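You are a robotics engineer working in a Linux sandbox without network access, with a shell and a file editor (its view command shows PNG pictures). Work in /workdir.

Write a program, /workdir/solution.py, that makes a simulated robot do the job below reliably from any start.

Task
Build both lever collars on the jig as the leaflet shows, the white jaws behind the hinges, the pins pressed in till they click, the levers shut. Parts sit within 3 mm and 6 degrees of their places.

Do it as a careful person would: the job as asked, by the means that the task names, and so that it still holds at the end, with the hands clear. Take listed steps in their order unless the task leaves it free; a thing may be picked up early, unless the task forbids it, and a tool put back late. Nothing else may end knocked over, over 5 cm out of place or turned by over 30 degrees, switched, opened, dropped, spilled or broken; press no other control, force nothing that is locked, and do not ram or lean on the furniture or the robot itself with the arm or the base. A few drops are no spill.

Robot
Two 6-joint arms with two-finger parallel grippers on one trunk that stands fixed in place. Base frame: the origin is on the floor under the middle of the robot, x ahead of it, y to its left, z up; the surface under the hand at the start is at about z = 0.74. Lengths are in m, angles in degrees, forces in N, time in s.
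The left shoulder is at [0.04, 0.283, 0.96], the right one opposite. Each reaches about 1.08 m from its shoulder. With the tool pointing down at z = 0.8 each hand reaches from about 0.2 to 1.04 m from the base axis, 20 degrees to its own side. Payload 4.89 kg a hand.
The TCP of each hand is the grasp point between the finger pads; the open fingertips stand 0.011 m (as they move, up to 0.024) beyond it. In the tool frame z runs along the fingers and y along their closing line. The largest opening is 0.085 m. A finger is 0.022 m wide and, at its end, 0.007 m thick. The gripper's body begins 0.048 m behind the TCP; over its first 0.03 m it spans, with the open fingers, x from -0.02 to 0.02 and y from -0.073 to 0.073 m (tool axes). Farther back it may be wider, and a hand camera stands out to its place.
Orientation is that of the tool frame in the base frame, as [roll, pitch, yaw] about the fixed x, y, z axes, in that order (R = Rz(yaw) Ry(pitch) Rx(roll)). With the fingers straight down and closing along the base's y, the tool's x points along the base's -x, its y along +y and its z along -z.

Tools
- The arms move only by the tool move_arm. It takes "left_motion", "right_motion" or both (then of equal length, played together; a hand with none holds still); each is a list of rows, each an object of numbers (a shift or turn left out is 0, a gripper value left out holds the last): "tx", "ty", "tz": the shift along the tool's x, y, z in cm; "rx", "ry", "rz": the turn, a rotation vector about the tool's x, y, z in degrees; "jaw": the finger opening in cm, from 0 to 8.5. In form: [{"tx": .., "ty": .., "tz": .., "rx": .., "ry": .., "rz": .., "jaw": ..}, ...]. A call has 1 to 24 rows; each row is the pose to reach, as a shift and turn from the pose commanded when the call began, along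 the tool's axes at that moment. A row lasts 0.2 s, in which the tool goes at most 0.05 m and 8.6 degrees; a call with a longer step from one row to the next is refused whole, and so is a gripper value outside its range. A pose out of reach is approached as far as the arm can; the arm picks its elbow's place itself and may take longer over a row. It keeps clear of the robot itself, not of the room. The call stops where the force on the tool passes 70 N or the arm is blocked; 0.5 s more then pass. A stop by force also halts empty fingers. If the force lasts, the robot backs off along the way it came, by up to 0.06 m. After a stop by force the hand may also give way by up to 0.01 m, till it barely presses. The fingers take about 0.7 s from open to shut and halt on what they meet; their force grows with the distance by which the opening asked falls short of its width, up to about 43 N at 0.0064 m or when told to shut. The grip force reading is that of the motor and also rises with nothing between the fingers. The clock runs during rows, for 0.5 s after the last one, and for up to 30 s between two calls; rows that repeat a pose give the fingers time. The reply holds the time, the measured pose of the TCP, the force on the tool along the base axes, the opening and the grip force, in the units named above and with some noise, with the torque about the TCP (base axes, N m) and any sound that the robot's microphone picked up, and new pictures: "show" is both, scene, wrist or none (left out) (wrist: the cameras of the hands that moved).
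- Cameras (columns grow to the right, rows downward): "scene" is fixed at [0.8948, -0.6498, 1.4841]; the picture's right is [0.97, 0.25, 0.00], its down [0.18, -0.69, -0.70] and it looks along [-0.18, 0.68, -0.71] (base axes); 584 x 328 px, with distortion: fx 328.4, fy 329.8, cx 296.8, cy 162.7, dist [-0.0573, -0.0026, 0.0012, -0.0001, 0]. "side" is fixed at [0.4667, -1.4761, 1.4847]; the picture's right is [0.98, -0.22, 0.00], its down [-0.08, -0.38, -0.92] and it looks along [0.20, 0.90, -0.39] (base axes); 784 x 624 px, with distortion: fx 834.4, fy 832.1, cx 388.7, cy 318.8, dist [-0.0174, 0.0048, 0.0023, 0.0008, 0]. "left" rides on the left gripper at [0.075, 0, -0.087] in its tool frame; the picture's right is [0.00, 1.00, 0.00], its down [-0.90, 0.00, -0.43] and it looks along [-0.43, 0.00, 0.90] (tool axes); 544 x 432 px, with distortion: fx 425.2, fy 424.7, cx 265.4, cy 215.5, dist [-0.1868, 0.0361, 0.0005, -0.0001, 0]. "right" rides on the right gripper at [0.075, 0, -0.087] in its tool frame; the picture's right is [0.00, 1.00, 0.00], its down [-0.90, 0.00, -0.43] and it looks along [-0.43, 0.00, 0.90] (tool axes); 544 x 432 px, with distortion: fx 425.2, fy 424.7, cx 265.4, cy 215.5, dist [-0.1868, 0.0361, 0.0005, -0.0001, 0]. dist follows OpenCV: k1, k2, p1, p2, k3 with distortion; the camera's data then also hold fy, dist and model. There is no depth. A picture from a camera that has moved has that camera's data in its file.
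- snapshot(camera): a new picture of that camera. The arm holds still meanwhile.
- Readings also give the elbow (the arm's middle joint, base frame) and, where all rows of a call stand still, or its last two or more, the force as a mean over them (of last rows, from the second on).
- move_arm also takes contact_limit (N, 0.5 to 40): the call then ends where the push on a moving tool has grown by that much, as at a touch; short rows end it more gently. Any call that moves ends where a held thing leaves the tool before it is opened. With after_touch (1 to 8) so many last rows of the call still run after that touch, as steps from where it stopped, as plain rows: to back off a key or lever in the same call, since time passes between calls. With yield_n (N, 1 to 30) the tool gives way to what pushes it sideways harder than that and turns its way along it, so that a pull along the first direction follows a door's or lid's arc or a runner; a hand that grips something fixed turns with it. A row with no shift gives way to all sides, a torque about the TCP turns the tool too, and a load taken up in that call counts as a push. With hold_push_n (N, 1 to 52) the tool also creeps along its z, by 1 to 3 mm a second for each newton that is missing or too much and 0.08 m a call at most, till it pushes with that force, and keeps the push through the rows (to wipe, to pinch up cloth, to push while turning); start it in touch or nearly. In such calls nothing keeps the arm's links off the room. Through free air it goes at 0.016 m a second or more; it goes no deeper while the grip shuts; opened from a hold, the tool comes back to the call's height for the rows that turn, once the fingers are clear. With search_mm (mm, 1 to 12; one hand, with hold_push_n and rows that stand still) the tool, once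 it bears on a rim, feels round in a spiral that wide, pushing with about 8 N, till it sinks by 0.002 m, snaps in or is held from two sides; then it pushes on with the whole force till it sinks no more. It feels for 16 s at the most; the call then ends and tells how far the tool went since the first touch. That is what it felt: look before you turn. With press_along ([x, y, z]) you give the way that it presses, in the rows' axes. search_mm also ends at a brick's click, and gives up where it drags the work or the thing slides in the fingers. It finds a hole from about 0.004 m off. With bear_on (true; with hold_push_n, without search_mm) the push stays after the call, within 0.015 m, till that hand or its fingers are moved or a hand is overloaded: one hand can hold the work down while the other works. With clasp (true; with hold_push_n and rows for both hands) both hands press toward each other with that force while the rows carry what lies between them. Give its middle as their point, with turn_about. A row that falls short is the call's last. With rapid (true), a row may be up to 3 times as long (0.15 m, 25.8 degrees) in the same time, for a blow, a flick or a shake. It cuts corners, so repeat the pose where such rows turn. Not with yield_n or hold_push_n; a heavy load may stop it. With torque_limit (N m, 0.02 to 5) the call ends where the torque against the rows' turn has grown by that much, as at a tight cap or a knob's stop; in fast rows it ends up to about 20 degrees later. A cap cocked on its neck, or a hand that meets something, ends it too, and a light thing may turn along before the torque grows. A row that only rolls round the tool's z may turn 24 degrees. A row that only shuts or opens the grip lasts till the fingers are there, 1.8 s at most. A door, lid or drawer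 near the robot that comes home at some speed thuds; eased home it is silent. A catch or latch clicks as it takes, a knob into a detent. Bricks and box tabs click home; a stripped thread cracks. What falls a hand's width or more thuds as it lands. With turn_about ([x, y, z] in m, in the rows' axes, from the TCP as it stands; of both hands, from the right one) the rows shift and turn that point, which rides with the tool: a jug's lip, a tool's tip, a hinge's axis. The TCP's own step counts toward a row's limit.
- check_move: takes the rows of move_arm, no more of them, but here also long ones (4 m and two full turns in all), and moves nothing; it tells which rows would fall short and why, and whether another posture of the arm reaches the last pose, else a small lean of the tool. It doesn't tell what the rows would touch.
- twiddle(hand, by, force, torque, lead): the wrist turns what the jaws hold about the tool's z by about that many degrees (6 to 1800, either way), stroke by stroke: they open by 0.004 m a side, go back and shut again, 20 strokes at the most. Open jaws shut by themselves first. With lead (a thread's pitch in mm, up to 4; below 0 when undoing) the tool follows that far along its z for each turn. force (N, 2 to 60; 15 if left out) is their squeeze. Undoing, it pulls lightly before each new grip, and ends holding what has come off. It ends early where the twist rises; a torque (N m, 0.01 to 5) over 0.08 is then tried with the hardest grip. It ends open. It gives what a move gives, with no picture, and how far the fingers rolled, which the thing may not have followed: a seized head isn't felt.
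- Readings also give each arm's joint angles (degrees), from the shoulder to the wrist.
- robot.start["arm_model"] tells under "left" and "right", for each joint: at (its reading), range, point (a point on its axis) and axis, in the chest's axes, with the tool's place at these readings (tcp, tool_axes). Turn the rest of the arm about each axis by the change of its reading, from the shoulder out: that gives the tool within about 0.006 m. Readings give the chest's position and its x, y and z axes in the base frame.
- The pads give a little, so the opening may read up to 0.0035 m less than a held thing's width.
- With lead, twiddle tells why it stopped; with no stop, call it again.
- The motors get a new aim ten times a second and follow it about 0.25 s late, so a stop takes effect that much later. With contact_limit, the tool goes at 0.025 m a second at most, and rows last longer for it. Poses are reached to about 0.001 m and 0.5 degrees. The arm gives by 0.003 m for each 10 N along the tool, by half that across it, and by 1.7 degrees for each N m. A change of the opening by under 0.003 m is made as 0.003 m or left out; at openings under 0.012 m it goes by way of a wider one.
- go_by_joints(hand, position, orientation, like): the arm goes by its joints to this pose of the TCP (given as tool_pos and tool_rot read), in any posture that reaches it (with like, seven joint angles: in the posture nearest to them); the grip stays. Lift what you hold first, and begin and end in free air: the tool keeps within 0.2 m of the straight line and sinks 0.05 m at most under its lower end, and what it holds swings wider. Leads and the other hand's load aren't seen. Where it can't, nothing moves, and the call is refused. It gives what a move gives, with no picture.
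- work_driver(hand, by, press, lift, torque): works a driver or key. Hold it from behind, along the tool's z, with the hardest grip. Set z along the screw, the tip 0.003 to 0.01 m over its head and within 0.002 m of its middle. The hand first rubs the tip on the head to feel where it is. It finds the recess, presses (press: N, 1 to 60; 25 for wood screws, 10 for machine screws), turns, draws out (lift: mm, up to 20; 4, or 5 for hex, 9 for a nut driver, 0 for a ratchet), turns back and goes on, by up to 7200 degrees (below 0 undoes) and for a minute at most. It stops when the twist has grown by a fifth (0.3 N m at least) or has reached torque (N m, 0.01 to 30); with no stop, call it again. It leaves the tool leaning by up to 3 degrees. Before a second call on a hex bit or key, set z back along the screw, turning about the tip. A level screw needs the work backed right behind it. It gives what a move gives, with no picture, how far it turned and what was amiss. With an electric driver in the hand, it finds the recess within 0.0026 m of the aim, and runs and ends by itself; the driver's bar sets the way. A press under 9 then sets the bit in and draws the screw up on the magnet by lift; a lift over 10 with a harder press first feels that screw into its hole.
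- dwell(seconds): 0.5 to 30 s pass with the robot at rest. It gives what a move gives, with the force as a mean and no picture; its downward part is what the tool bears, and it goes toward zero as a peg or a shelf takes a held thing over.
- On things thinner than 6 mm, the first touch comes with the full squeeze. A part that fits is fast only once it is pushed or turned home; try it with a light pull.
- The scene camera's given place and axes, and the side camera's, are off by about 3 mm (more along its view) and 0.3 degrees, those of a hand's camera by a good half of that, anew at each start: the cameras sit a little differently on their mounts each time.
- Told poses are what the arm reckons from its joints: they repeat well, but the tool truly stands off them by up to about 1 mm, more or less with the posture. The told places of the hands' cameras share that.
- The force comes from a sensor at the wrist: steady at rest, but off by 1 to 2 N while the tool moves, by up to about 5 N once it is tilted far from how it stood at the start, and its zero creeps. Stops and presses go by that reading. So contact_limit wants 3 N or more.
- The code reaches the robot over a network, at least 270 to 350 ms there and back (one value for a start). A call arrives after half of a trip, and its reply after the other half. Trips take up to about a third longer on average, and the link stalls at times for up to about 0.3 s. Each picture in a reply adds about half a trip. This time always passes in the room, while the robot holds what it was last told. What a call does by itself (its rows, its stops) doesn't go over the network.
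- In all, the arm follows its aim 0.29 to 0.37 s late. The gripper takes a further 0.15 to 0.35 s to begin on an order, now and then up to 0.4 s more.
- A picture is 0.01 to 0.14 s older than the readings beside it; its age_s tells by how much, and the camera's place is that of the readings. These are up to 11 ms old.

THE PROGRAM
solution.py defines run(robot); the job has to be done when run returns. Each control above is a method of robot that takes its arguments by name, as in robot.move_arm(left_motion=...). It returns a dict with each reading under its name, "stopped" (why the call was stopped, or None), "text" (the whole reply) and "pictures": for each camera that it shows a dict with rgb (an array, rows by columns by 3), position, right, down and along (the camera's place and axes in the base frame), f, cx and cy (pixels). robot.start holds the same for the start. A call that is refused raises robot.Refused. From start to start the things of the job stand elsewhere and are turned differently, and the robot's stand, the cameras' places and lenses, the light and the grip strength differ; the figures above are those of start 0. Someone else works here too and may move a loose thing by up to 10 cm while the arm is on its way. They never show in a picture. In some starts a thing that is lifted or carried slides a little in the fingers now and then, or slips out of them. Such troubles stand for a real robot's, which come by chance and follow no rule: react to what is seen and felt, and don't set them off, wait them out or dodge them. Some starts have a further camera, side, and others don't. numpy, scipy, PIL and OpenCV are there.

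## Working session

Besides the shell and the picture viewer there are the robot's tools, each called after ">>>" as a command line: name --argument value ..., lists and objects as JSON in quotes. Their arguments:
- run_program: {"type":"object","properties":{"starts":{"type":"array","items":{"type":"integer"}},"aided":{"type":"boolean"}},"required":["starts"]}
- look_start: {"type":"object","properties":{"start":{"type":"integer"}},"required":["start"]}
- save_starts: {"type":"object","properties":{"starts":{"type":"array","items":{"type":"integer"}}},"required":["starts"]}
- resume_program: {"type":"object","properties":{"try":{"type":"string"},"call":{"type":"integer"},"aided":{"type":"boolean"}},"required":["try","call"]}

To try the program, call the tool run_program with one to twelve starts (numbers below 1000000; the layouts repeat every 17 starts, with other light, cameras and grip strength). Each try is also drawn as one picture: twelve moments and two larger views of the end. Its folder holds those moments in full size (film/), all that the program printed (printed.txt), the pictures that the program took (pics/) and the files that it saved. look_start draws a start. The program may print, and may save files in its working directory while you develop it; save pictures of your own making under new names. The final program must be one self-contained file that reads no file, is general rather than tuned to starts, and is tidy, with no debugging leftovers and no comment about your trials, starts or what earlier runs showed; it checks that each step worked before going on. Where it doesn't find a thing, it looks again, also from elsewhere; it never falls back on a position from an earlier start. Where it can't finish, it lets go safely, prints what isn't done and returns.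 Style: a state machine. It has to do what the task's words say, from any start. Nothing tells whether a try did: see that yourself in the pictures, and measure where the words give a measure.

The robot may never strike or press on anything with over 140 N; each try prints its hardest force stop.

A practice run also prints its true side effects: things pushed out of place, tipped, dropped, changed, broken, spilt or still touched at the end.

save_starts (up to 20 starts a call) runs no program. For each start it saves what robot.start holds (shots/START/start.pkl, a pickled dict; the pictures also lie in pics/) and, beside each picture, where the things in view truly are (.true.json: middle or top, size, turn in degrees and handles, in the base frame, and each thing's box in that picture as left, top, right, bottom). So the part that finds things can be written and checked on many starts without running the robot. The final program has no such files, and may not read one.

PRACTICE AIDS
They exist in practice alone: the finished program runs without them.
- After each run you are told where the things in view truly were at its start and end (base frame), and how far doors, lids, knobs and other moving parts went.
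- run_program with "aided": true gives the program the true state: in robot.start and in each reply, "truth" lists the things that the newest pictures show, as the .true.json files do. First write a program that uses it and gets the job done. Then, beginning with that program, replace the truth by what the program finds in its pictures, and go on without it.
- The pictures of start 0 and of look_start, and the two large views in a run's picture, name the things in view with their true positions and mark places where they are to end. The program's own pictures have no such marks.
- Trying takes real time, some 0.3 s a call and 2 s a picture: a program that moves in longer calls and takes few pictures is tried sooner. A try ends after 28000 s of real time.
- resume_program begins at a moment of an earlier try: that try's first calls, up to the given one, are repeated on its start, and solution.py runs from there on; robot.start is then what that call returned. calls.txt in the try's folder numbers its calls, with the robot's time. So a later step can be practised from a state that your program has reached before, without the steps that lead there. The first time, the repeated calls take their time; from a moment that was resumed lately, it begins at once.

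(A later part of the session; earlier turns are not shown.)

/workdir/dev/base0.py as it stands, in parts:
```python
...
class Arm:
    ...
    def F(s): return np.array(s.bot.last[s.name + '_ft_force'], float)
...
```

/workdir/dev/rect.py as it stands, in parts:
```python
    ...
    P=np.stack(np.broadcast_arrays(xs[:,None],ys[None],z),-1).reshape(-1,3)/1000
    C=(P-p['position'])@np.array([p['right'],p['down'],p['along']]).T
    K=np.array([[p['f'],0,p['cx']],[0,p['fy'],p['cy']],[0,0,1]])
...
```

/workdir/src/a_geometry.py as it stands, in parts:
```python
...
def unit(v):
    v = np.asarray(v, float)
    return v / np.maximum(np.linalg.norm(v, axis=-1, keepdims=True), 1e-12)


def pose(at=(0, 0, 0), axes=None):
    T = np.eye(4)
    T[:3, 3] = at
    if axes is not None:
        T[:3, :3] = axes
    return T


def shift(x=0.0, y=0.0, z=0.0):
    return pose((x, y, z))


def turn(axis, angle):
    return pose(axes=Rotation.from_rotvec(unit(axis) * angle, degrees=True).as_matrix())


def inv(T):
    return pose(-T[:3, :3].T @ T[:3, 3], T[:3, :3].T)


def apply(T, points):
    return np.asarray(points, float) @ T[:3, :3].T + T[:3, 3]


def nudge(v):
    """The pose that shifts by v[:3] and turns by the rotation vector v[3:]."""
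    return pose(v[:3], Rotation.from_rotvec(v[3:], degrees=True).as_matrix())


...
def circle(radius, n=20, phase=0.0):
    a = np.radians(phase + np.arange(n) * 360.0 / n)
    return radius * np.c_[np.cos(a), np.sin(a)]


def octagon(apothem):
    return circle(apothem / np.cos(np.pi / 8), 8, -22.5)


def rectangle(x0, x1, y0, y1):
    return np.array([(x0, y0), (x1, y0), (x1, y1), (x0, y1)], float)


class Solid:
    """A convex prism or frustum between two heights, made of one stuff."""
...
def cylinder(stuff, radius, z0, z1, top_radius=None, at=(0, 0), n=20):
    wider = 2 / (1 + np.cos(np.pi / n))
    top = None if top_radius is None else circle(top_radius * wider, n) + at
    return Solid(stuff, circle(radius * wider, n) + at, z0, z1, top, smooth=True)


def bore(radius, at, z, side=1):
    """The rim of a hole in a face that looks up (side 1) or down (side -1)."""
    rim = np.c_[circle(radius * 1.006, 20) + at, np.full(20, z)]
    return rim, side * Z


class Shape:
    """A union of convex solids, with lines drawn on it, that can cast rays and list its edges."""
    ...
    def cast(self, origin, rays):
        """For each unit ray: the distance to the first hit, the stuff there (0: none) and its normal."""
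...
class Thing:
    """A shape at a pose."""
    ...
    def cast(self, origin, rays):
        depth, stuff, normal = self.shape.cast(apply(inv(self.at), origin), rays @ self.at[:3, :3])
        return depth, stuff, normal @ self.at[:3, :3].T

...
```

View /workdir/v/a.png

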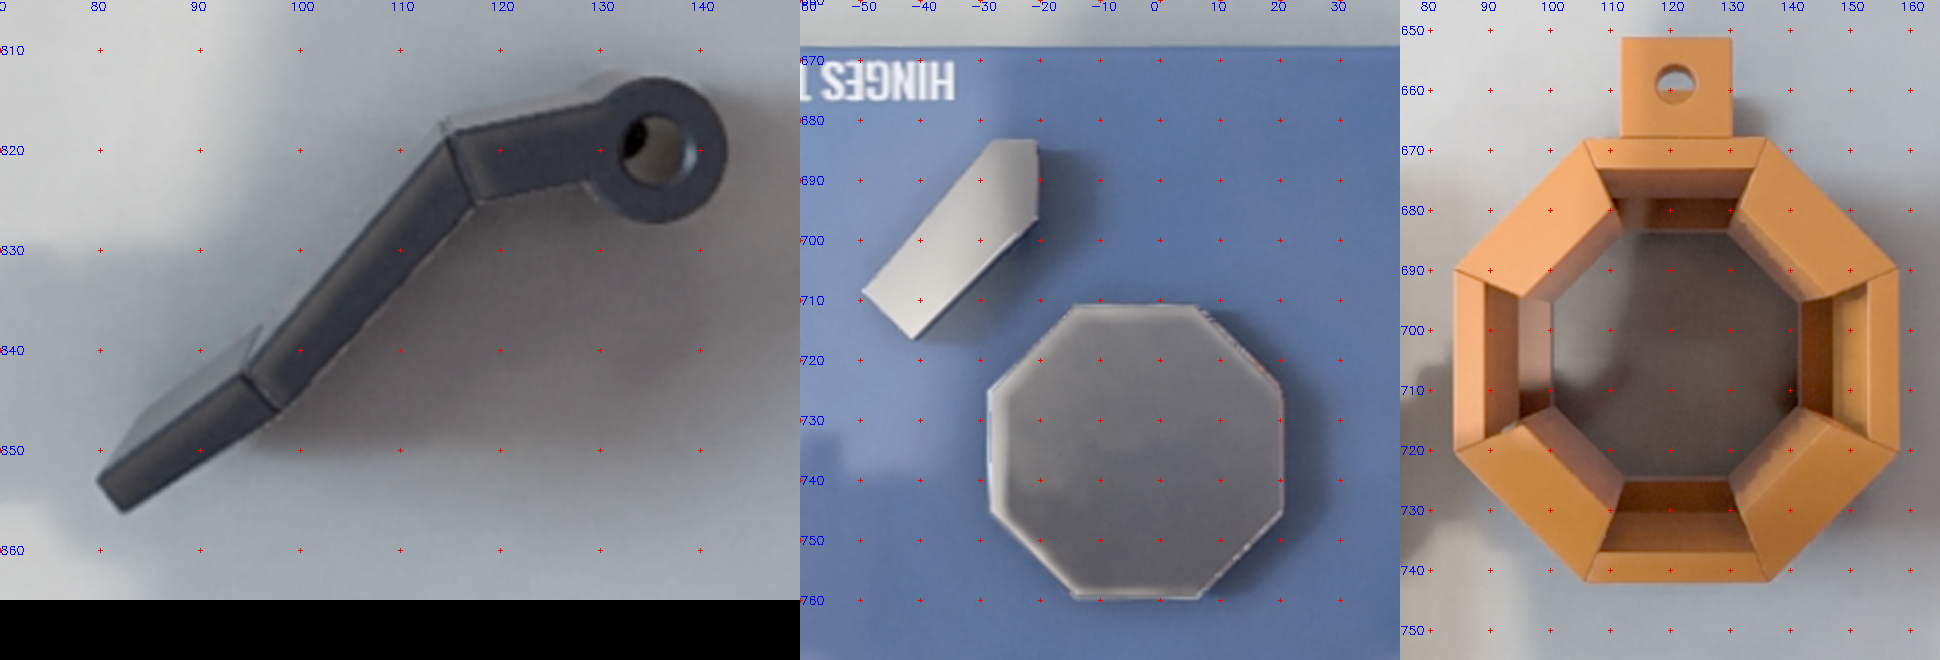

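```bash
cd /workdir; cat > src/c_vision.py <<'EOF'

# ----------------------------------------------------------------------------
# Vision: the known shapes are fitted to the edges in the pictures.
# ----------------------------------------------------------------------------

class View:
    """One picture with its camera.  `told` is the camera's pose as given, `at` as calibrated."""

    def __init__(self, picture, mount=None):
        axes = np.array([picture["right"], picture["down"], picture["along"]], float).T
        self.told = pose(1000 * np.array(picture["position"], float), Rotation.from_matrix(axes).as_matrix())
        self.at = self.told if mount is None else self.told @ nudge(mount)
        self.focal = np.array([picture["f"], picture.get("fy", picture["f"])], float)
        self.centre = np.array([picture["cx"], picture["cy"]], float)
        self.dist = np.array(picture.get("dist", np.zeros(5)), float)
        self.rgb = np.asarray(picture["rgb"], np.float32)
        self.size = np.array(self.rgb.shape[1::-1])
        self.hand = self.tool = self.opening = None
        self.hiding = []
        self._tints = {}

    def _bend(self, p):
        k1, k2, p1, p2, k3 = self.dist
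        x, y = p[..., 0], p[..., 1]
        r2 = np.minimum(x * x + y * y, 1.5)
        grow = 1 + r2 * (k1 + r2 * (k2 + r2 * k3))
        return np.stack([x * grow + 2 * p1 * x * y + p2 * (r2 + 2 * x * x),
                         y * grow + 2 * p2 * x * y + p1 * (r2 + 2 * y * y)], -1)

    def project(self, points, at=None):
        local = apply(inv(self.at if at is None else at), points)
        return self._bend(local[..., :2] / np.maximum(local[..., 2:], 1.0)) * self.focal + self.centre

    def rays(self, pixels, at=None):
        bent = (np.asarray(pixels, float) - self.centre) / self.focal
        p = bent.copy()
        for _ in range(10):
            p += bent - self._bend(p)
        return unit(np.concatenate([p, np.ones_like(p[..., :1])], -1)) @ (self.at if at is None else at)[:3, :3].T

    def on_level(self, pixels, z):
        """Where the pixels' rays meet the level z."""
        rays = self.rays(pixels)
        return self.at[:3, 3] + rays * ((z - self.at[2, 3]) / np.minimum(rays[..., 2:], -1e-3))

    def inside(self, pixels, margin=2):
        return np.all((pixels >= margin) & (pixels <= self.size - 1 - margin), -1)

    def tint(self, stuff):
        """A picture that is high where the colour is that of the stuff and low on its surroundings."""
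        if stuff not in self._tints:
            self._tints[stuff] = TINTS[stuff](cv2.GaussianBlur(self.rgb, (0, 0), 0.7)).astype(np.float32)
        return self._tints[stuff]


def sample(image, pixels):
    flat = np.asarray(pixels, np.float32).reshape(-1, pixels.shape[-2], 2)
    values = cv2.remap(image, flat[..., 0], flat[..., 1], cv2.INTER_CUBIC, borderMode=cv2.BORDER_REPLICATE)
    return values.reshape(pixels.shape[:-1] + image.shape[2:])


def lightness(rgb):
    return np.log(rgb.mean(-1) + 12)


TINTS = {
    ORANGE: lambda c: 2.0 * (c[..., 0] - np.maximum(c[..., 1], c[..., 2])) / (c[..., 0] + 15),
    BLUE: lambda c: 2.0 * (c[..., 2] - c[..., 0]) / (c[..., 2] + 15),
    WOOD: lambda c: 2.0 * (c[..., 0] - c[..., 2]) / (c[..., 0] + 15),
    BLACK: lambda c: -lightness(c),
}


class Edges:
    """Points on those edges of one thing that a view should show."""

    def __init__(self, view, camera, thing, others, spacing=4.0):
        shape, eye = thing.shape, camera[:3, 3]
        facing = np.einsum("efk,ek->ef", shape.faces, apply(inv(thing.at), eye) - shape.ends.mean(1)) > 0
        shown = np.flatnonzero(np.where(shape.smooth, facing[:, 0] != facing[:, 1], facing.any(1)))
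        tips = view.project(apply(thing.at, shape.ends[shown]), camera)
        share = np.minimum(np.linalg.norm(tips[:, 1] - tips[:, 0], axis=1) / spacing, 80)
        count = np.diff(np.floor(np.r_[0, np.cumsum(share)] + 0.5)).astype(int)
        self.edge = np.repeat(shown, count)
        self.part = (np.arange(count.sum()) - np.repeat(np.cumsum(count) - count, count) + 0.5) / np.repeat(count, count)
        points = self.points(thing)
        pixels = view.project(points, camera)
        along = unit(shape.ends[self.edge, 1] - shape.ends[self.edge, 0]) @ thing.at[:3, :3].T
        along = unit(view.project(points + 0.1 * along, camera) - pixels)
        across = along[:, ::-1] * (1, -1)
        distance = np.linalg.norm(points - eye, axis=1)
        rays = np.r_[unit(points - eye), view.rays(pixels - 0.7 * across, camera), view.rays(pixels + 0.7 * across, camera)]
        depth, stuff, normal, which = (a.reshape((3, len(points)) + a.shape[1:])
                                       for a in cast([thing] + list(others), eye, rays))
        with np.errstate(invalid="ignore"):
            step = ~(np.abs(depth[1] - depth[2]) < 2.5 + distance / 100)
        crease = (np.sum(normal[1] * normal[2], 1) < 0.9) | (stuff[1] != stuff[2])
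        flip = np.where(which[1] == which[2], depth[2] < depth[1], which[2] == 0)
        across[flip] *= -1
        own, beyond = np.where(flip, stuff[2], stuff[1]), np.where(flip, stuff[1], stuff[2])
        outline = (which[1] == 0) != (which[2] == 0)
        veiled = ((which[1:] > 0) & (depth[1:] < distance - 1)).any(0)
        keep = (view.inside(pixels, 4) & ((points - eye) @ camera[:3, 2] > 20) & (depth[0] > distance - 0.15) & ~veiled
                & (which[1:] == 0).any(0) & (step | crease | outline | shape.drawn[self.edge])
                & ~((own == beyond) & np.isin(own, FEATURELESS) & ~shape.drawn[self.edge]))
        self.edge, self.part, self.pixels, self.across = self.edge[keep], self.part[keep], pixels[keep], across[keep]
        self.own, self.beyond, self.outline = own[keep], beyond[keep], outline[keep]

    def points(self, thing):
        a, b = thing.shape.ends[self.edge, 0], thing.shape.ends[self.edge, 1]
        return apply(thing.at, a + (b - a) * self.part[:, None])

    def measure(self, view, reach):
        """Looks across each point for the edge in the picture: sets `found` (pixels) and `trust` (0 to 1)."""
        self.found, self.trust = self.pixels.copy(), np.zeros(len(self.pixels))
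        if not len(self.pixels):
            return
        steps = np.arange(-reach - 1.5, reach + 1.6, 0.5)
        lines = self.pixels[:, None] + steps[:, None] * self.across[:, None]
        along = self.across[:, None, ::-1] * (1, -1)
        colour = sum(sample(view.rgb, lines + k * along) for k in (-1.2, 0, 1.2)) / 3
        slope = ndimage.gaussian_filter1d(colour, 1.3, axis=1, order=1, mode="nearest") * 2
        strength = np.sqrt(np.mean(slope ** 2, -1))
        merit = strength / (colour.mean(-1) + 30) * 8
        for stuff in TINTS:
            for sign, here, there in ((-1, self.own, self.beyond), (1, self.beyond, self.own)):
                rows = (here == stuff) & (there != stuff)
                if rows.any():
                    tint = sum(sample(view.tint(stuff), lines[rows] + k * along[rows]) for k in (-1.2, 1.2)) / 2
                    change = sign * ndimage.gaussian_filter1d(tint, 2.0, axis=1, order=1, mode="nearest") * 2
                    merit[rows] *= np.clip(change / 0.05, 0.02, 1.0)
        peak = np.zeros_like(strength, bool)
        peak[:, 3:-3] = (strength[:, 3:-3] >= strength[:, 2:-4]) & (strength[:, 3:-3] > strength[:, 4:-2])
        score = peak * np.tanh(merit / 1.5) * np.exp(-0.5 * (steps / (0.8 * reach)) ** 2)
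        rows, best = np.arange(len(score)), np.clip(score.argmax(1), 1, len(steps) - 2)
        before, top, after = (strength[rows, best + k] for k in (-1, 0, 1))
        offset = steps[best] + 0.25 * np.clip((before - after) / np.minimum(before - 2 * top + after, -1e-6), -1, 1)
        self.found = self.pixels + offset[:, None] * self.across
        self.trust = peak[rows, best] * np.clip((merit[rows, best] - 0.08) / 0.35, 0, 1) * np.clip(top / 2.5 - 0.3, 0, 1)


class Fit:
    """Finds the numbers v for which scenes(v) best explains the edges in the pictures.

    scenes(v) lists (view, camera pose, things to fit, other things that may hide them).
    `spread` is how far each number is expected to lie from 0.
    """

    def __init__(self, scenes, spread, reaches=(6, 4, 2.5, 2), start=None, spacing=4.0):
        spread = np.asarray(spread, float)
        self.v = np.zeros(len(spread)) if start is None else np.array(start, float)
        self.scenes, self.doubt = scenes, spread
        for reach in reaches:
            self.edges = []
            for k, (view, camera, things, others) in enumerate(scenes(self.v)):
                for n, thing in enumerate(things):
                    edges = Edges(view, camera, thing, things[:n] + things[n + 1:] + list(others), spacing)
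                    edges.measure(view, reach)
                    self.edges.append((k, n, edges))
            self.trust = np.concatenate([e.trust for _, _, e in self.edges])
            self.outline = np.concatenate([e.outline for _, _, e in self.edges])
            self.misses = self._misses(self.v)
            slopes = np.array([(self._misses(self.v + d) - self.misses) / 0.01 for d in 0.01 * np.eye(len(spread))]).T
            move = np.zeros(len(spread))
            for width in np.geomspace(reach, max(0.2 * reach, 0.5), 8):
                left = self.misses + slopes @ move
                weight = self.trust / (1 + (left / width) ** 2) ** 2 / 0.6 ** 2
                self.information = slopes.T @ (slopes * weight[:, None]) + np.diag(spread ** -2.0)
                move -= np.linalg.solve(self.information, slopes.T @ (weight * left) + (self.v + move) / spread ** 2)
            self.v = self.v + move
            self.misses = self._misses(self.v)
        self.doubt = np.sqrt(np.diag(np.linalg.inv(self.information)))
        self.agree = self.trust * np.exp(-0.5 * (self.misses / 0.8) ** 2)
        self.count = len(self.agree)
        self.score = float(self.agree.sum() / max(self.count, 15))

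    def _misses(self, v):
        scenes = self.scenes(v)
        return np.concatenate([np.sum((scenes[k][0].project(e.points(scenes[k][2][n]), scenes[k][1]) - e.found) * e.across, 1)
                               for k, n, e in self.edges])

EOF
cat > dev/lib.py <<'EOF'
import pickle, glob, sys, json, time
import cv2, numpy as np
def load(*mods):
    g = {}
    for m in mods:
        exec(compile(open(m).read(), m, 'exec'), g)
    return g
def draw(fit, k, sc=2, crop=True, gamma=0.7, pad=25):
    view = fit.scenes(fit.v)[k][0]
    im = cv2.resize((255 * (view.rgb[..., ::-1] / 255) ** gamma).astype('u1'), None, fx=sc, fy=sc, interpolation=cv2.INTER_CUBIC)
    i = 0; allp = []
    S = fit.scenes(fit.v)
    for kk, n, e in fit.edges:
        a = fit.agree[i:i + len(e.pixels)]; i += len(e.pixels)
        if kk != k or not len(a): continue
        uv = view.project(e.points(S[k][2][n]), S[k][1]); allp.append(uv)
        for p, q, t in zip(uv, a, e.trust):
            c = (0, 255, 0) if q > 0.4 else (0, 0, 255) if t > 0.4 else (255, 128, 0)
            cv2.circle(im, tuple(np.round(((p + .5) * sc - .5) * 16).astype(int)), 14, c, -1, cv2.LINE_AA, 4)
    if crop and allp:
        p = np.concatenate(allp); a = np.maximum(p.min(0) - pad, 0).astype(int) * sc; b = (p.max(0) + pad).astype(int) * sc
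        im = im[a[1]:b[1], a[0]:b[0]]
    return im
def sheet(out, ims, cols):
    h = max(i.shape[0] for i in ims); w = max(i.shape[1] for i in ims)
    ims = [cv2.copyMakeBorder(i, 0, h - i.shape[0], 0, w - i.shape[1], 0) for i in ims]
    while len(ims) % cols: ims.append(ims[0] * 0)
    cv2.imwrite(out, np.vstack([np.hstack(ims[i:i + cols]) for i in range(0, len(ims), cols)]))
EOF
cat > dev/shapes0.py <<'EOF'
ORANGE, BLUE, WOOD, BLACK, WHITE, STEEL, FINGER, RUBBER = range(1, 9)
FEATURELESS = (STEEL,)
T8 = np.tan(np.pi / 8)
def wall(a, b): return np.array([(a, -a * T8), (b, -b * T8), (b, b * T8), (a, a * T8)])
def ring_shape(ao=37, am=32, ai=25, H=36, led=4, lw=9, le=54, hx=46, hr=3.3, l0=5, l1=31, l2=36, lb=0):
    S = []
    for k in range(8):
        P = turn(Z, 45 * k)
        S.append(Solid(ORANGE, wall(ai if k % 2 else am, ao), 0, H, place=P))
        if k % 2 == 0: S.append(Solid(ORANGE, wall(ai, am), 0, led, place=P))
    S.append(Solid(ORANGE, rectangle(ao, le, -lw, lw), lb, l0)); S.append(Solid(ORANGE, rectangle(ao, le, -lw, lw), l1, l2))
    return Shape(S, [bore(hr, (hx, 0), l0), bore(hr, (hx, 0), l2)])
def lever_shape(R=7, r=3.3, H=25, a0=5, a1=1.5, b1=20.5, a2=-22.3, b2=41.2, a3=-33, b3=55.8, c0=-3, c1=-5.3, d1=17.8, c2=-26, d2=37.5, c3=-36.2, d3=53.3):
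    O = [(a0, 5), (a1, b1), (a2, b2), (a3, b3)]; I = [(c0, 5), (c1, d1), (c2, d2), (c3, d3)]
    S = [cylinder(BLACK, R, 0, H)] + [Solid(BLACK, [O[k], O[k + 1], I[k + 1], I[k]], 0, H) for k in range(3)]
    return Shape(S, [bore(r, (0, 0), H), bore(r, (0, 0), 0, -1)])
def jig_shape(hx=62.5, hy=120, H=14, bx=7, by=65, ba=24.4, bh=5, ch=0.5, rh=5, p0=-52, q0=-16, q1=-24, p2=-26.5, q2=-45.3, p3=-18.7, q3=-37, p4=-39):
    S = [Solid(BLUE, rectangle(-hx, hx, -hy, hy), -H, 0)]
    for s in (-1, 1):
        P = shift(bx, s * by)
        S.append(Solid(STEEL, octagon(ba), 0, bh, octagon(ba - ch), place=P))
        S.append(Solid(STEEL, [(p0, q0), (p0, q1), (p2, q2), (p3, q3), (p4, q0)], 0, rh, place=P))
    return Shape(S)
def pad_shape(stuff=BLACK, t=3.4, wb=12.5, wf=9.8, H=31):
    return Shape([Solid(stuff, [(-t, -wf), (t, -wb), (t, wb), (-t, wf)], 0, H)])
def pin_shape(r=2.8, R=6, L=44, h=9, tl=3, tr=1.5):
    return Shape([cylinder(STEEL, tr, 0, tl, r), cylinder(STEEL, r, tl, L - h), cylinder(STEEL, R, L - h, L)])
def holder_shape(R=9, H=30, r=3.3):
    return Shape([cylinder(WOOD, R, 0, H)], [bore(r, (0, 0), H)])
def rack_shape(g=4.2, t=4, H=15, L=92):
    return Shape([Solid(WOOD, rectangle(g, g + t, -L, L), 0, H), Solid(WOOD, rectangle(-g - t, -g, -L, L), 0, H)])
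def tip_of(w): return 11 + np.sqrt(57.5 ** 2 - (w / 2 - 5.5) ** 2) - 44
def fingers_hiding(w):
    t = tip_of(w)
    return Shape([Solid(FINGER, rectangle(-12, 12, s * (w / 2 - 1), s * (w / 2 + 16)), t - 40, t + 1) for s in (-1, 1)] +
                 [Solid(FINGER, rectangle(-20, 20, s * (w / 2 + 2), s * 70), -70, t - 36) for s in (-1, 1)])
EOF
cat > dev/cal1.py <<'EOF'
from lib import *
import inspect
globals().update(load('src/a_geometry.py', 'dev/shapes0.py', 'src/c_vision.py'))
np.set_printoptions(precision=2, suppress=True, linewidth=170)
def getview(f):
    pic, last = pickle.load(open(f, 'rb')); v = View(pic)
    h = min(('left', 'right'), key=lambda h: np.linalg.norm(np.array(last[h + '_tool_pos']) - pic['position']))
    v.tool = pose(1000 * np.array(last[h + '_tool_pos']), Rotation.from_euler('xyz', last[h + '_tool_rot'], degrees=True).as_matrix())
    v.opening = 1000 * last[h + '_grip_width']; v.hiding = [Thing(fingers_hiding(v.opening), v.tool)]
    return v
def defaults(f): return {k: p.default for k, p in inspect.signature(f).parameters.items() if k != 'stuff'}
if __name__ == '__main__':
    R = 'runs/004_start9/'
    groups = [(ring_shape, shift(704.5, 120, 752) @ turn(Z, 180), [getview(R + f'ring{i}.pkl') for i in range(9)]),
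              (lever_shape, shift(819.5, 135, 752) @ turn(Z, 180), [getview(R + f'lev{i}.pkl') for i in range(7)]),
              (jig_shape, shift(727, -70, 766), [getview(R + f'jig{i}.pkl') for i in range(9)])]
    for free in (0, 1):
        def scenes(v):
            out = []; i = 6
            for f, T, views in groups:
                d = defaults(f); Tn = T @ nudge([v[i], v[i + 1], v[i + 2], 0, 0, v[i + 3]]); i += 4
                sh = f(**{k: x + v[i + j] for j, (k, x) in enumerate(d.items())}); i += len(d)
                out += [(w, w.told @ nudge(v[:6]), [Thing(sh, Tn)], w.hiding) for w in views]
            return out
        sp = [2, 2, 2, .3, .3, .3]
        for f, T, views in groups: sp += [3, 3, 1, 0.3] + [1.5 if free else 0.01] * len(defaults(f))
        t = time.time(); F = Fit(scenes, sp, (9, 6, 4) if not free else (5, 4, 3, 2, 2), start=F.v if free else None); print(time.time() - t, F.score, F.count)
    print('mount', F.v[:6], F.doubt[:6]); i = 6
    for f, T, views in groups:
        d = defaults(f); print(f.__name__, (T @ nudge([*F.v[i:i + 3], 0, 0, 0]))[:3, 3], F.v[i + 3]); i += 4
        print('  ', ', '.join(f'{k}={x + F.v[i + j]:.2f}' + (f'(?{F.doubt[i+j]:.1f})' if F.doubt[i + j] > .15 else '') for j, (k, x) in enumerate(d.items()))); i += len(d)
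    sheet('v/a.png', [draw(F, k)[:560,:620] for k in (0, 3, 4, 9, 13, 19)], 3)
    # per view residual shifts
    S = scenes(F.v)
    for k, (w, cam, th, ot) in enumerate(S):
        G = Fit(lambda v: [(w, cam, [Thing(th[0].shape, shift(*v) @ th[0].at)], ot)], [2, 2, 2], (3, 2))
        print(k, G.v, round(G.score, 2), end=' | ')
EOF
python3 dev/cal1.py
```

```text
2.22582745552063 0.5603166274482595 12076
3.339298725128174 0.7220971157097923 12038
mount [-1.12  0.72 -1.31  0.22  0.14  0.06] [0.04 0.04 0.12 0.01 0.01 0.01]
ring_shape [705.06 120.05 751.85] 0.10384747830122282
   ao=37.57, am=32.43, ai=25.86, H=35.91, led=4.81, lw=9.41, le=54.60, hx=46.68, hr=3.36, l0=4.66, l1=31.21, l2=35.84, lb=0.10
lever_shape [820.09 135.28 752.2 ] -0.030118344649874965
   R=7.43, r=3.29, H=23.67, a0=5.14, a1=2.01, b1=20.94, a2=-22.03(?0.3), b2=41.97(?0.2), a3=-33.18(?0.3), b3=56.84(?0.2), c0=-2.87, c1=-5.42, d1=17.90, c2=-26.88(?0.3), d2=37.82(?0.2), c3=-37.10(?0.3), d3=54.07(?0.2)
jig_shape [727.19 -69.98 765.11] 0.13998399850109622
   hx=62.36, hy=119.86, H=16.17, bx=7.92, by=65.06, ba=23.28, bh=5.19, ch=-1.33, rh=5.95, p0=-52.32, q0=-16.72, q1=-23.45, p2=-27.20, q2=-45.95, p3=-18.74, q3=-37.43, p4=-38.98
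0 [-0.24 -0.12 -0.03] 0.81 | 1 [ 0.17  0.19 -0.24] 0.89 | 2 [ 0.01 -0.02  0.04] 0.85 | 3 [-0.04  0.08  0.09] 0.84 | 4 [-0.28  0.1   0.25] 0.84 | 5 [ 0.14  0.16 -0.11] 0.85 | 6 [0.05 0.06 0.3 ] 0.8 | 7 [-0.22 -0.03 -0.27] 0.81 | 8 [ 0.05  0.03 -0.15] 0.83 | 9 [ 0.02 -0.09  0.06] 0.89 | 10 [ 0.22  0.08 -0.2 ] 0.85 | 11 [-0.09  0.07 -0.19] 0.9 | 12 [ 0.04 -0.2   0.21] 0.76 | 13 [-0.11 -0.02  0.12] 0.89 | 14 [0.12 0.1  0.16] 0.76 | 15 [0.06 0.23 0.46] 0.85 | 16 [-0.06  0.03  0.15] 0.68 | 17 [-0.19  0.41  0.6 ] 0.8 | 18 [ 0.12  0.08 -0.24] 0.78 | 19 [-0.54 -0.14  0.45] 0.66 | 20 [0.26 0.16 0.  ] 0.63 | 21 [-0.07 -0.17 -0.06] 0.81 | 22 [ 0.28 -0.08 -0.29] 0.51 | 23 [-0.08  0.27  0.13] 0.47 | 24 [-0.1  -0.09 -0.36] 0.64 | 
```

View /workdir/v/a.png

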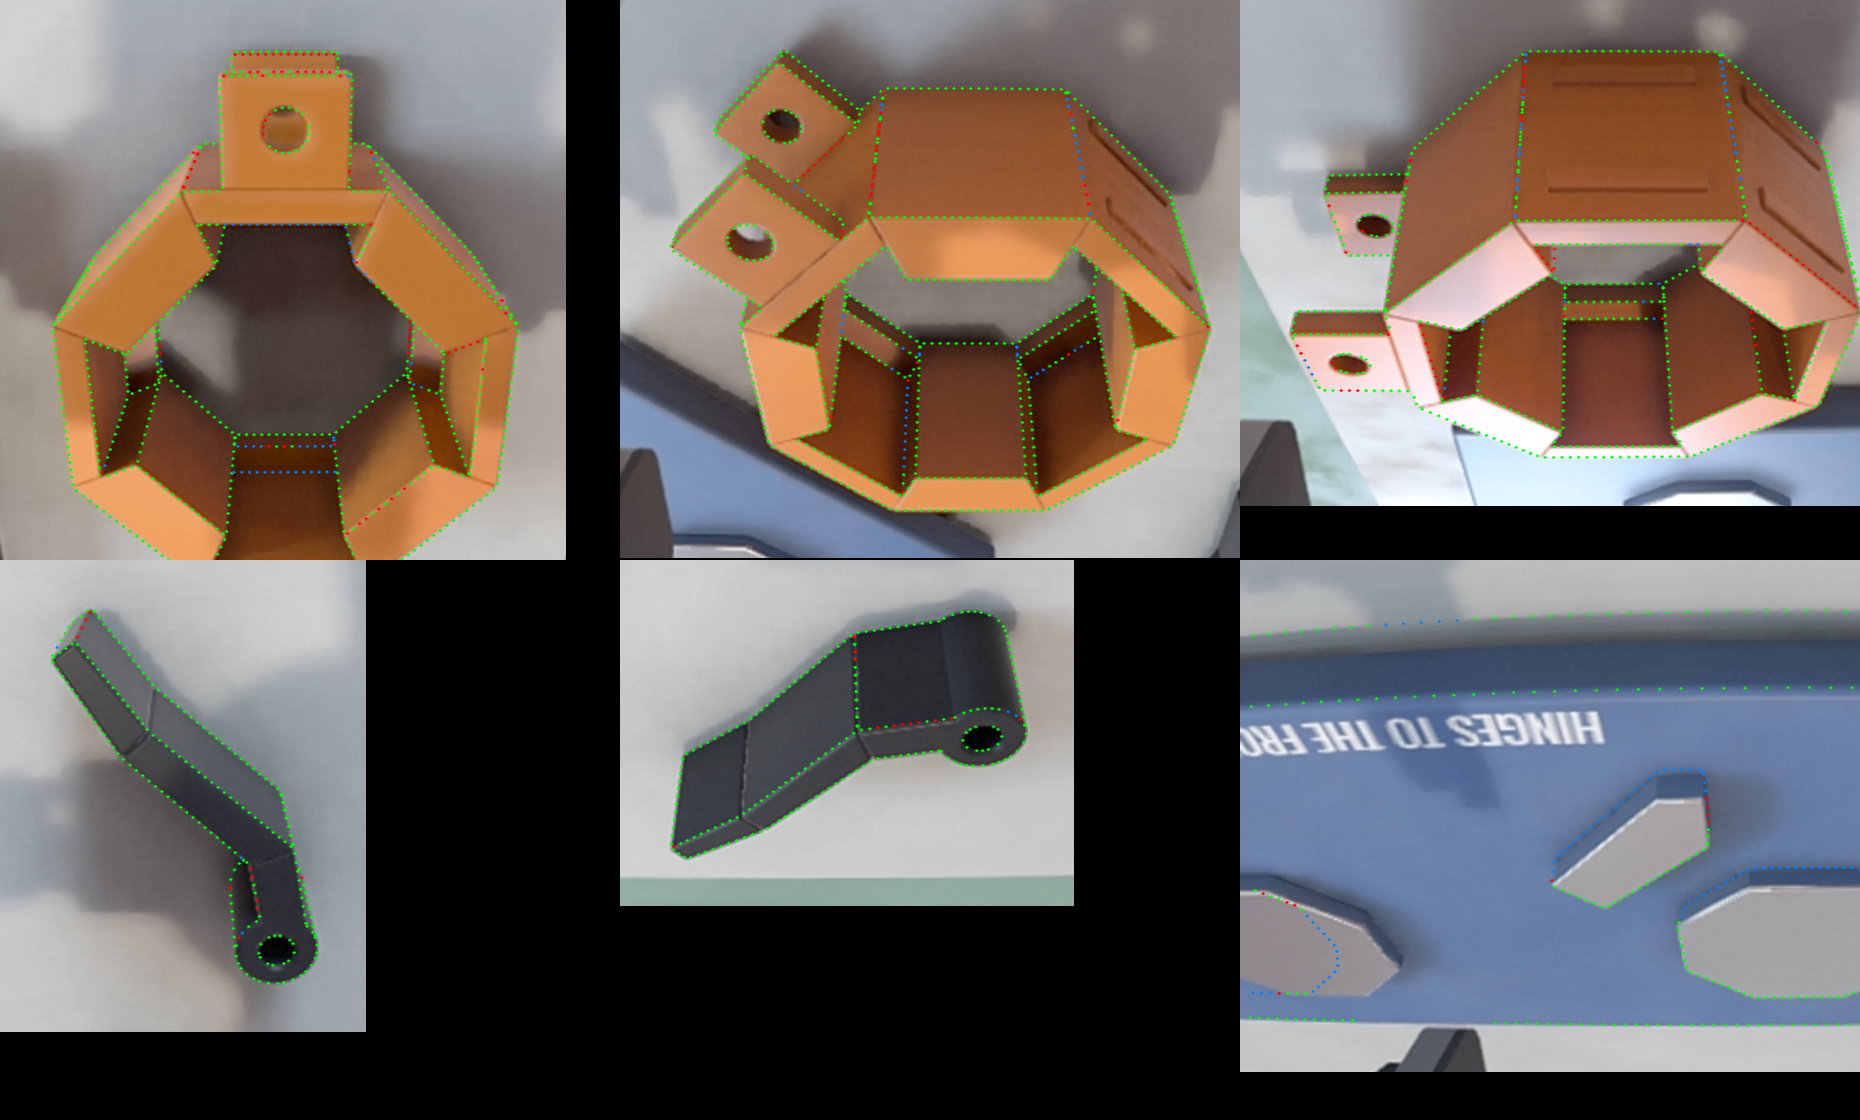

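```bash
cd /workdir; python3 - <<'EOF'
s=open('dev/shapes0.py').read()
s=s.replace("def ring_shape(ao=37, am=32, ai=25, H=36, led=4, lw=9, le=54, hx=46, hr=3.3, l0=5, l1=31, l2=36, lb=0)","def ring_shape(ao=37.5, am=32.5, ai=26, H=36, led=4.8, lw=9.5, le=54.5, hx=46.5, hr=3.3, l0=4.7, l1=31.2, l2=36, lb=0)")
s=s.replace("def lever_shape(R=7, r=3.3, H=25, a0=5, a1=1.5, b1=20.5, a2=-22.3, b2=41.2, a3=-33, b3=55.8, c0=-3, c1=-5.3, d1=17.8, c2=-26, d2=37.5, c3=-36.2, d3=53.3)","def lever_shape(R=7.5, r=3.3, H=25, H1=24, H2=24, H3=24, z1=0, z2=0,z3=0, a0=5, a1=2, b1=21, a2=-22, b2=42, a3=-33, b3=56.8, c0=-3, c1=-5.4, d1=17.9, c2=-26.9, d2=37.8, c3=-37.1, d3=54)")
s=s.replace("I[k + 1], I[k]], 0, H)","I[k + 1], I[k]], (z1,z2,z3)[k], (H1,H2,H3)[k])")
s=s.replace("H=14, bx=7, by=65, ba=24.4, bh=5, ch=0.5, rh=5, p0=-52, q0=-16, q1=-24, p2=-26.5, q2=-45.3, p3=-18.7, q3=-37, p4=-39","H=13, bx=8, by=65, by2=-45, ba=24.6, bh=5, ch=0, rh=5.5, p0=-52.3, q0=-16.7, q1=-23.5, p2=-27.2, q2=-46, p3=-18.7, q3=-37.4, p4=-39")
s=s.replace("for s in (-1, 1):\n        P = shift(bx, s * by)","for s in (by, by2):\n        P = shift(bx, s)")
open('dev/shapes0.py','w').write(s)
EOF
sed -i 's/shift(704.5, 120, 752)/shift(705, 120, 752)/; s/shift(819.5, 135, 752)/shift(820, 135.2, 752)/; s/shift(727, -70, 766)/shift(727, -70, 765)/; s/for k in (0, 3, 4, 9, 13, 19)/for k in (11, 13, 14, 19, 22, 24)/' dev/cal1.py; python3 dev/cal1.py | head -9
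cat > dev/cal2.py <<'EOF'
from cal1 import *
R = 'runs/004_start9/'
V1 = [getview(R + f'pad{i}.pkl') for i in range(10)]; V2 = [getview(R + f'pin{i}.pkl') for i in range(7)]
fs = [pad_shape, rack_shape, pin_shape, holder_shape]
jig = jig_shape()
def scenes(v):
    i = 12; kw = []
    for f in fs:
        d = defaults(f); kw.append({k: x + v[i + j] for j, (k, x) in enumerate(d.items())}); i += len(d)
    pad, jaw, rack, pin, hold = pad_shape(BLACK, **kw[0]), pad_shape(WHITE, **kw[0]), rack_shape(**kw[1]), pin_shape(**kw[2]), holder_shape(**kw[3])
    O = shift(*v[6:9])
    th = [Thing(jaw if (r, c) in ((0, 0), (1, 2)) else pad, O @ shift(679 + 60 * r, -240 - 50 * c, 752)) for r in range(2) for c in range(4)]
    th += [Thing(rack, O @ shift(679 + 60 * r + v[9], -315, 752)) for r in range(2)]
    th2 = [Thing(hold, O @ shift(815 + v[10], y + v[11], 752)) for y in (-270, -340)] + [Thing(pin, O @ shift(815 + v[10], -340 + v[11], 752))]
    return [(w, w.told @ nudge(v[:6]), th, w.hiding) for w in V1] + [(w, w.told @ nudge(v[:6]), th2, w.hiding) for w in V2]
n = sum(len(defaults(f)) for f in fs)
F = Fit(scenes, [2, 2, 2, .3, .3, .3, 2, 2, .5, 1, 1, 1] + [0.05] * n, (9, 6, 4)); print(F.score)
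F = Fit(scenes, [2, 2, 2, .3, .3, .3, 2, 2, .5, 1, 1, 1] + [2] * n, (8, 6, 4, 3, 2, 2), start=F.v); print(F.score, F.v[:12]); i = 12
for f in fs:
    d = defaults(f); print(f.__name__, ', '.join(f'{k}={x + F.v[i + j]:.2f}' + (f'(?{F.doubt[i+j]:.1f})' if F.doubt[i + j] > .15 else '') for j, (k, x) in enumerate(d.items()))); i += len(d)
a = cv2.imread('v/a.png')
sheet('v/a.png', [cv2.resize(a[:, :], None, fx=1, fy=1)[:1100], np.hstack([cv2.resize(draw(F, k, crop=False)[200:750, 240:860], None, fx=1, fy=1) for k in (2, 5, 12)])], 1)
EOF
python3 dev/cal2.py
```

```text
2.3598320484161377 0.6735504052246183 12236
3.5527255535125732 0.7576890031072027 12139
mount [-1.26  0.54 -0.66  0.14  0.2   0.06] [0.03 0.04 0.07 0.01 0.01 0.01]
ring_shape [705.04 120.05 752.02] 0.15270582933463545
   ao=37.42, am=32.31, ai=25.75, H=35.70, led=4.80, lw=9.41, le=54.37, hx=46.51, hr=3.35, l0=4.58, l1=31.00, l2=35.58, lb=0.09
lever_shape [820.16 135.22 752.16] -0.018926910719479297
   R=7.38, r=3.25, H=23.58, H1=23.97, H2=23.66, H3=23.83, z1=0.03(?0.2), z2=0.26, z3=0.26(?0.2), a0=5.12, a1=1.98, b1=20.91, a2=-21.89(?0.3), b2=41.83(?0.2), a3=-32.99(?0.3), b3=56.63(?0.2), c0=-2.72, c1=-5.37, d1=17.87, c2=-26.71(?0.3), d2=37.65(?0.2), c3=-36.90(?0.3), d3=53.88(?0.2)
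jig_shape [727.22 -69.88 765.  ] 0.12858805579487437
   hx=62.21, hy=119.72, H=12.19(?0.2), bx=7.78, by=64.85, by2=-50.21, ba=22.44, bh=5.29, ch=-2.13, rh=6.11, p0=-52.01, q0=-16.52, q1=-23.34, p2=-27.02, q2=-45.64, p3=-18.66, q3=-37.29, p4=-38.79
0.6515072615647887
0.7431193027099033 [-0.91  1.05 -2.98  0.18  0.02 -0.06  0.71  0.02 -0.14  0.91  0.13  0.01]
pad_shape t=3.31, wb=12.11, wf=8.92, H=29.97
rack_shape g=4.68, t=4.72, H=11.44, L=97.47
pin_shape r=2.85(?0.2), R=6.17, L=43.03, h=8.31, tl=3.00(?2.0), tr=1.50(?2.0)
holder_shape R=8.96, H=28.99, r=3.32
```

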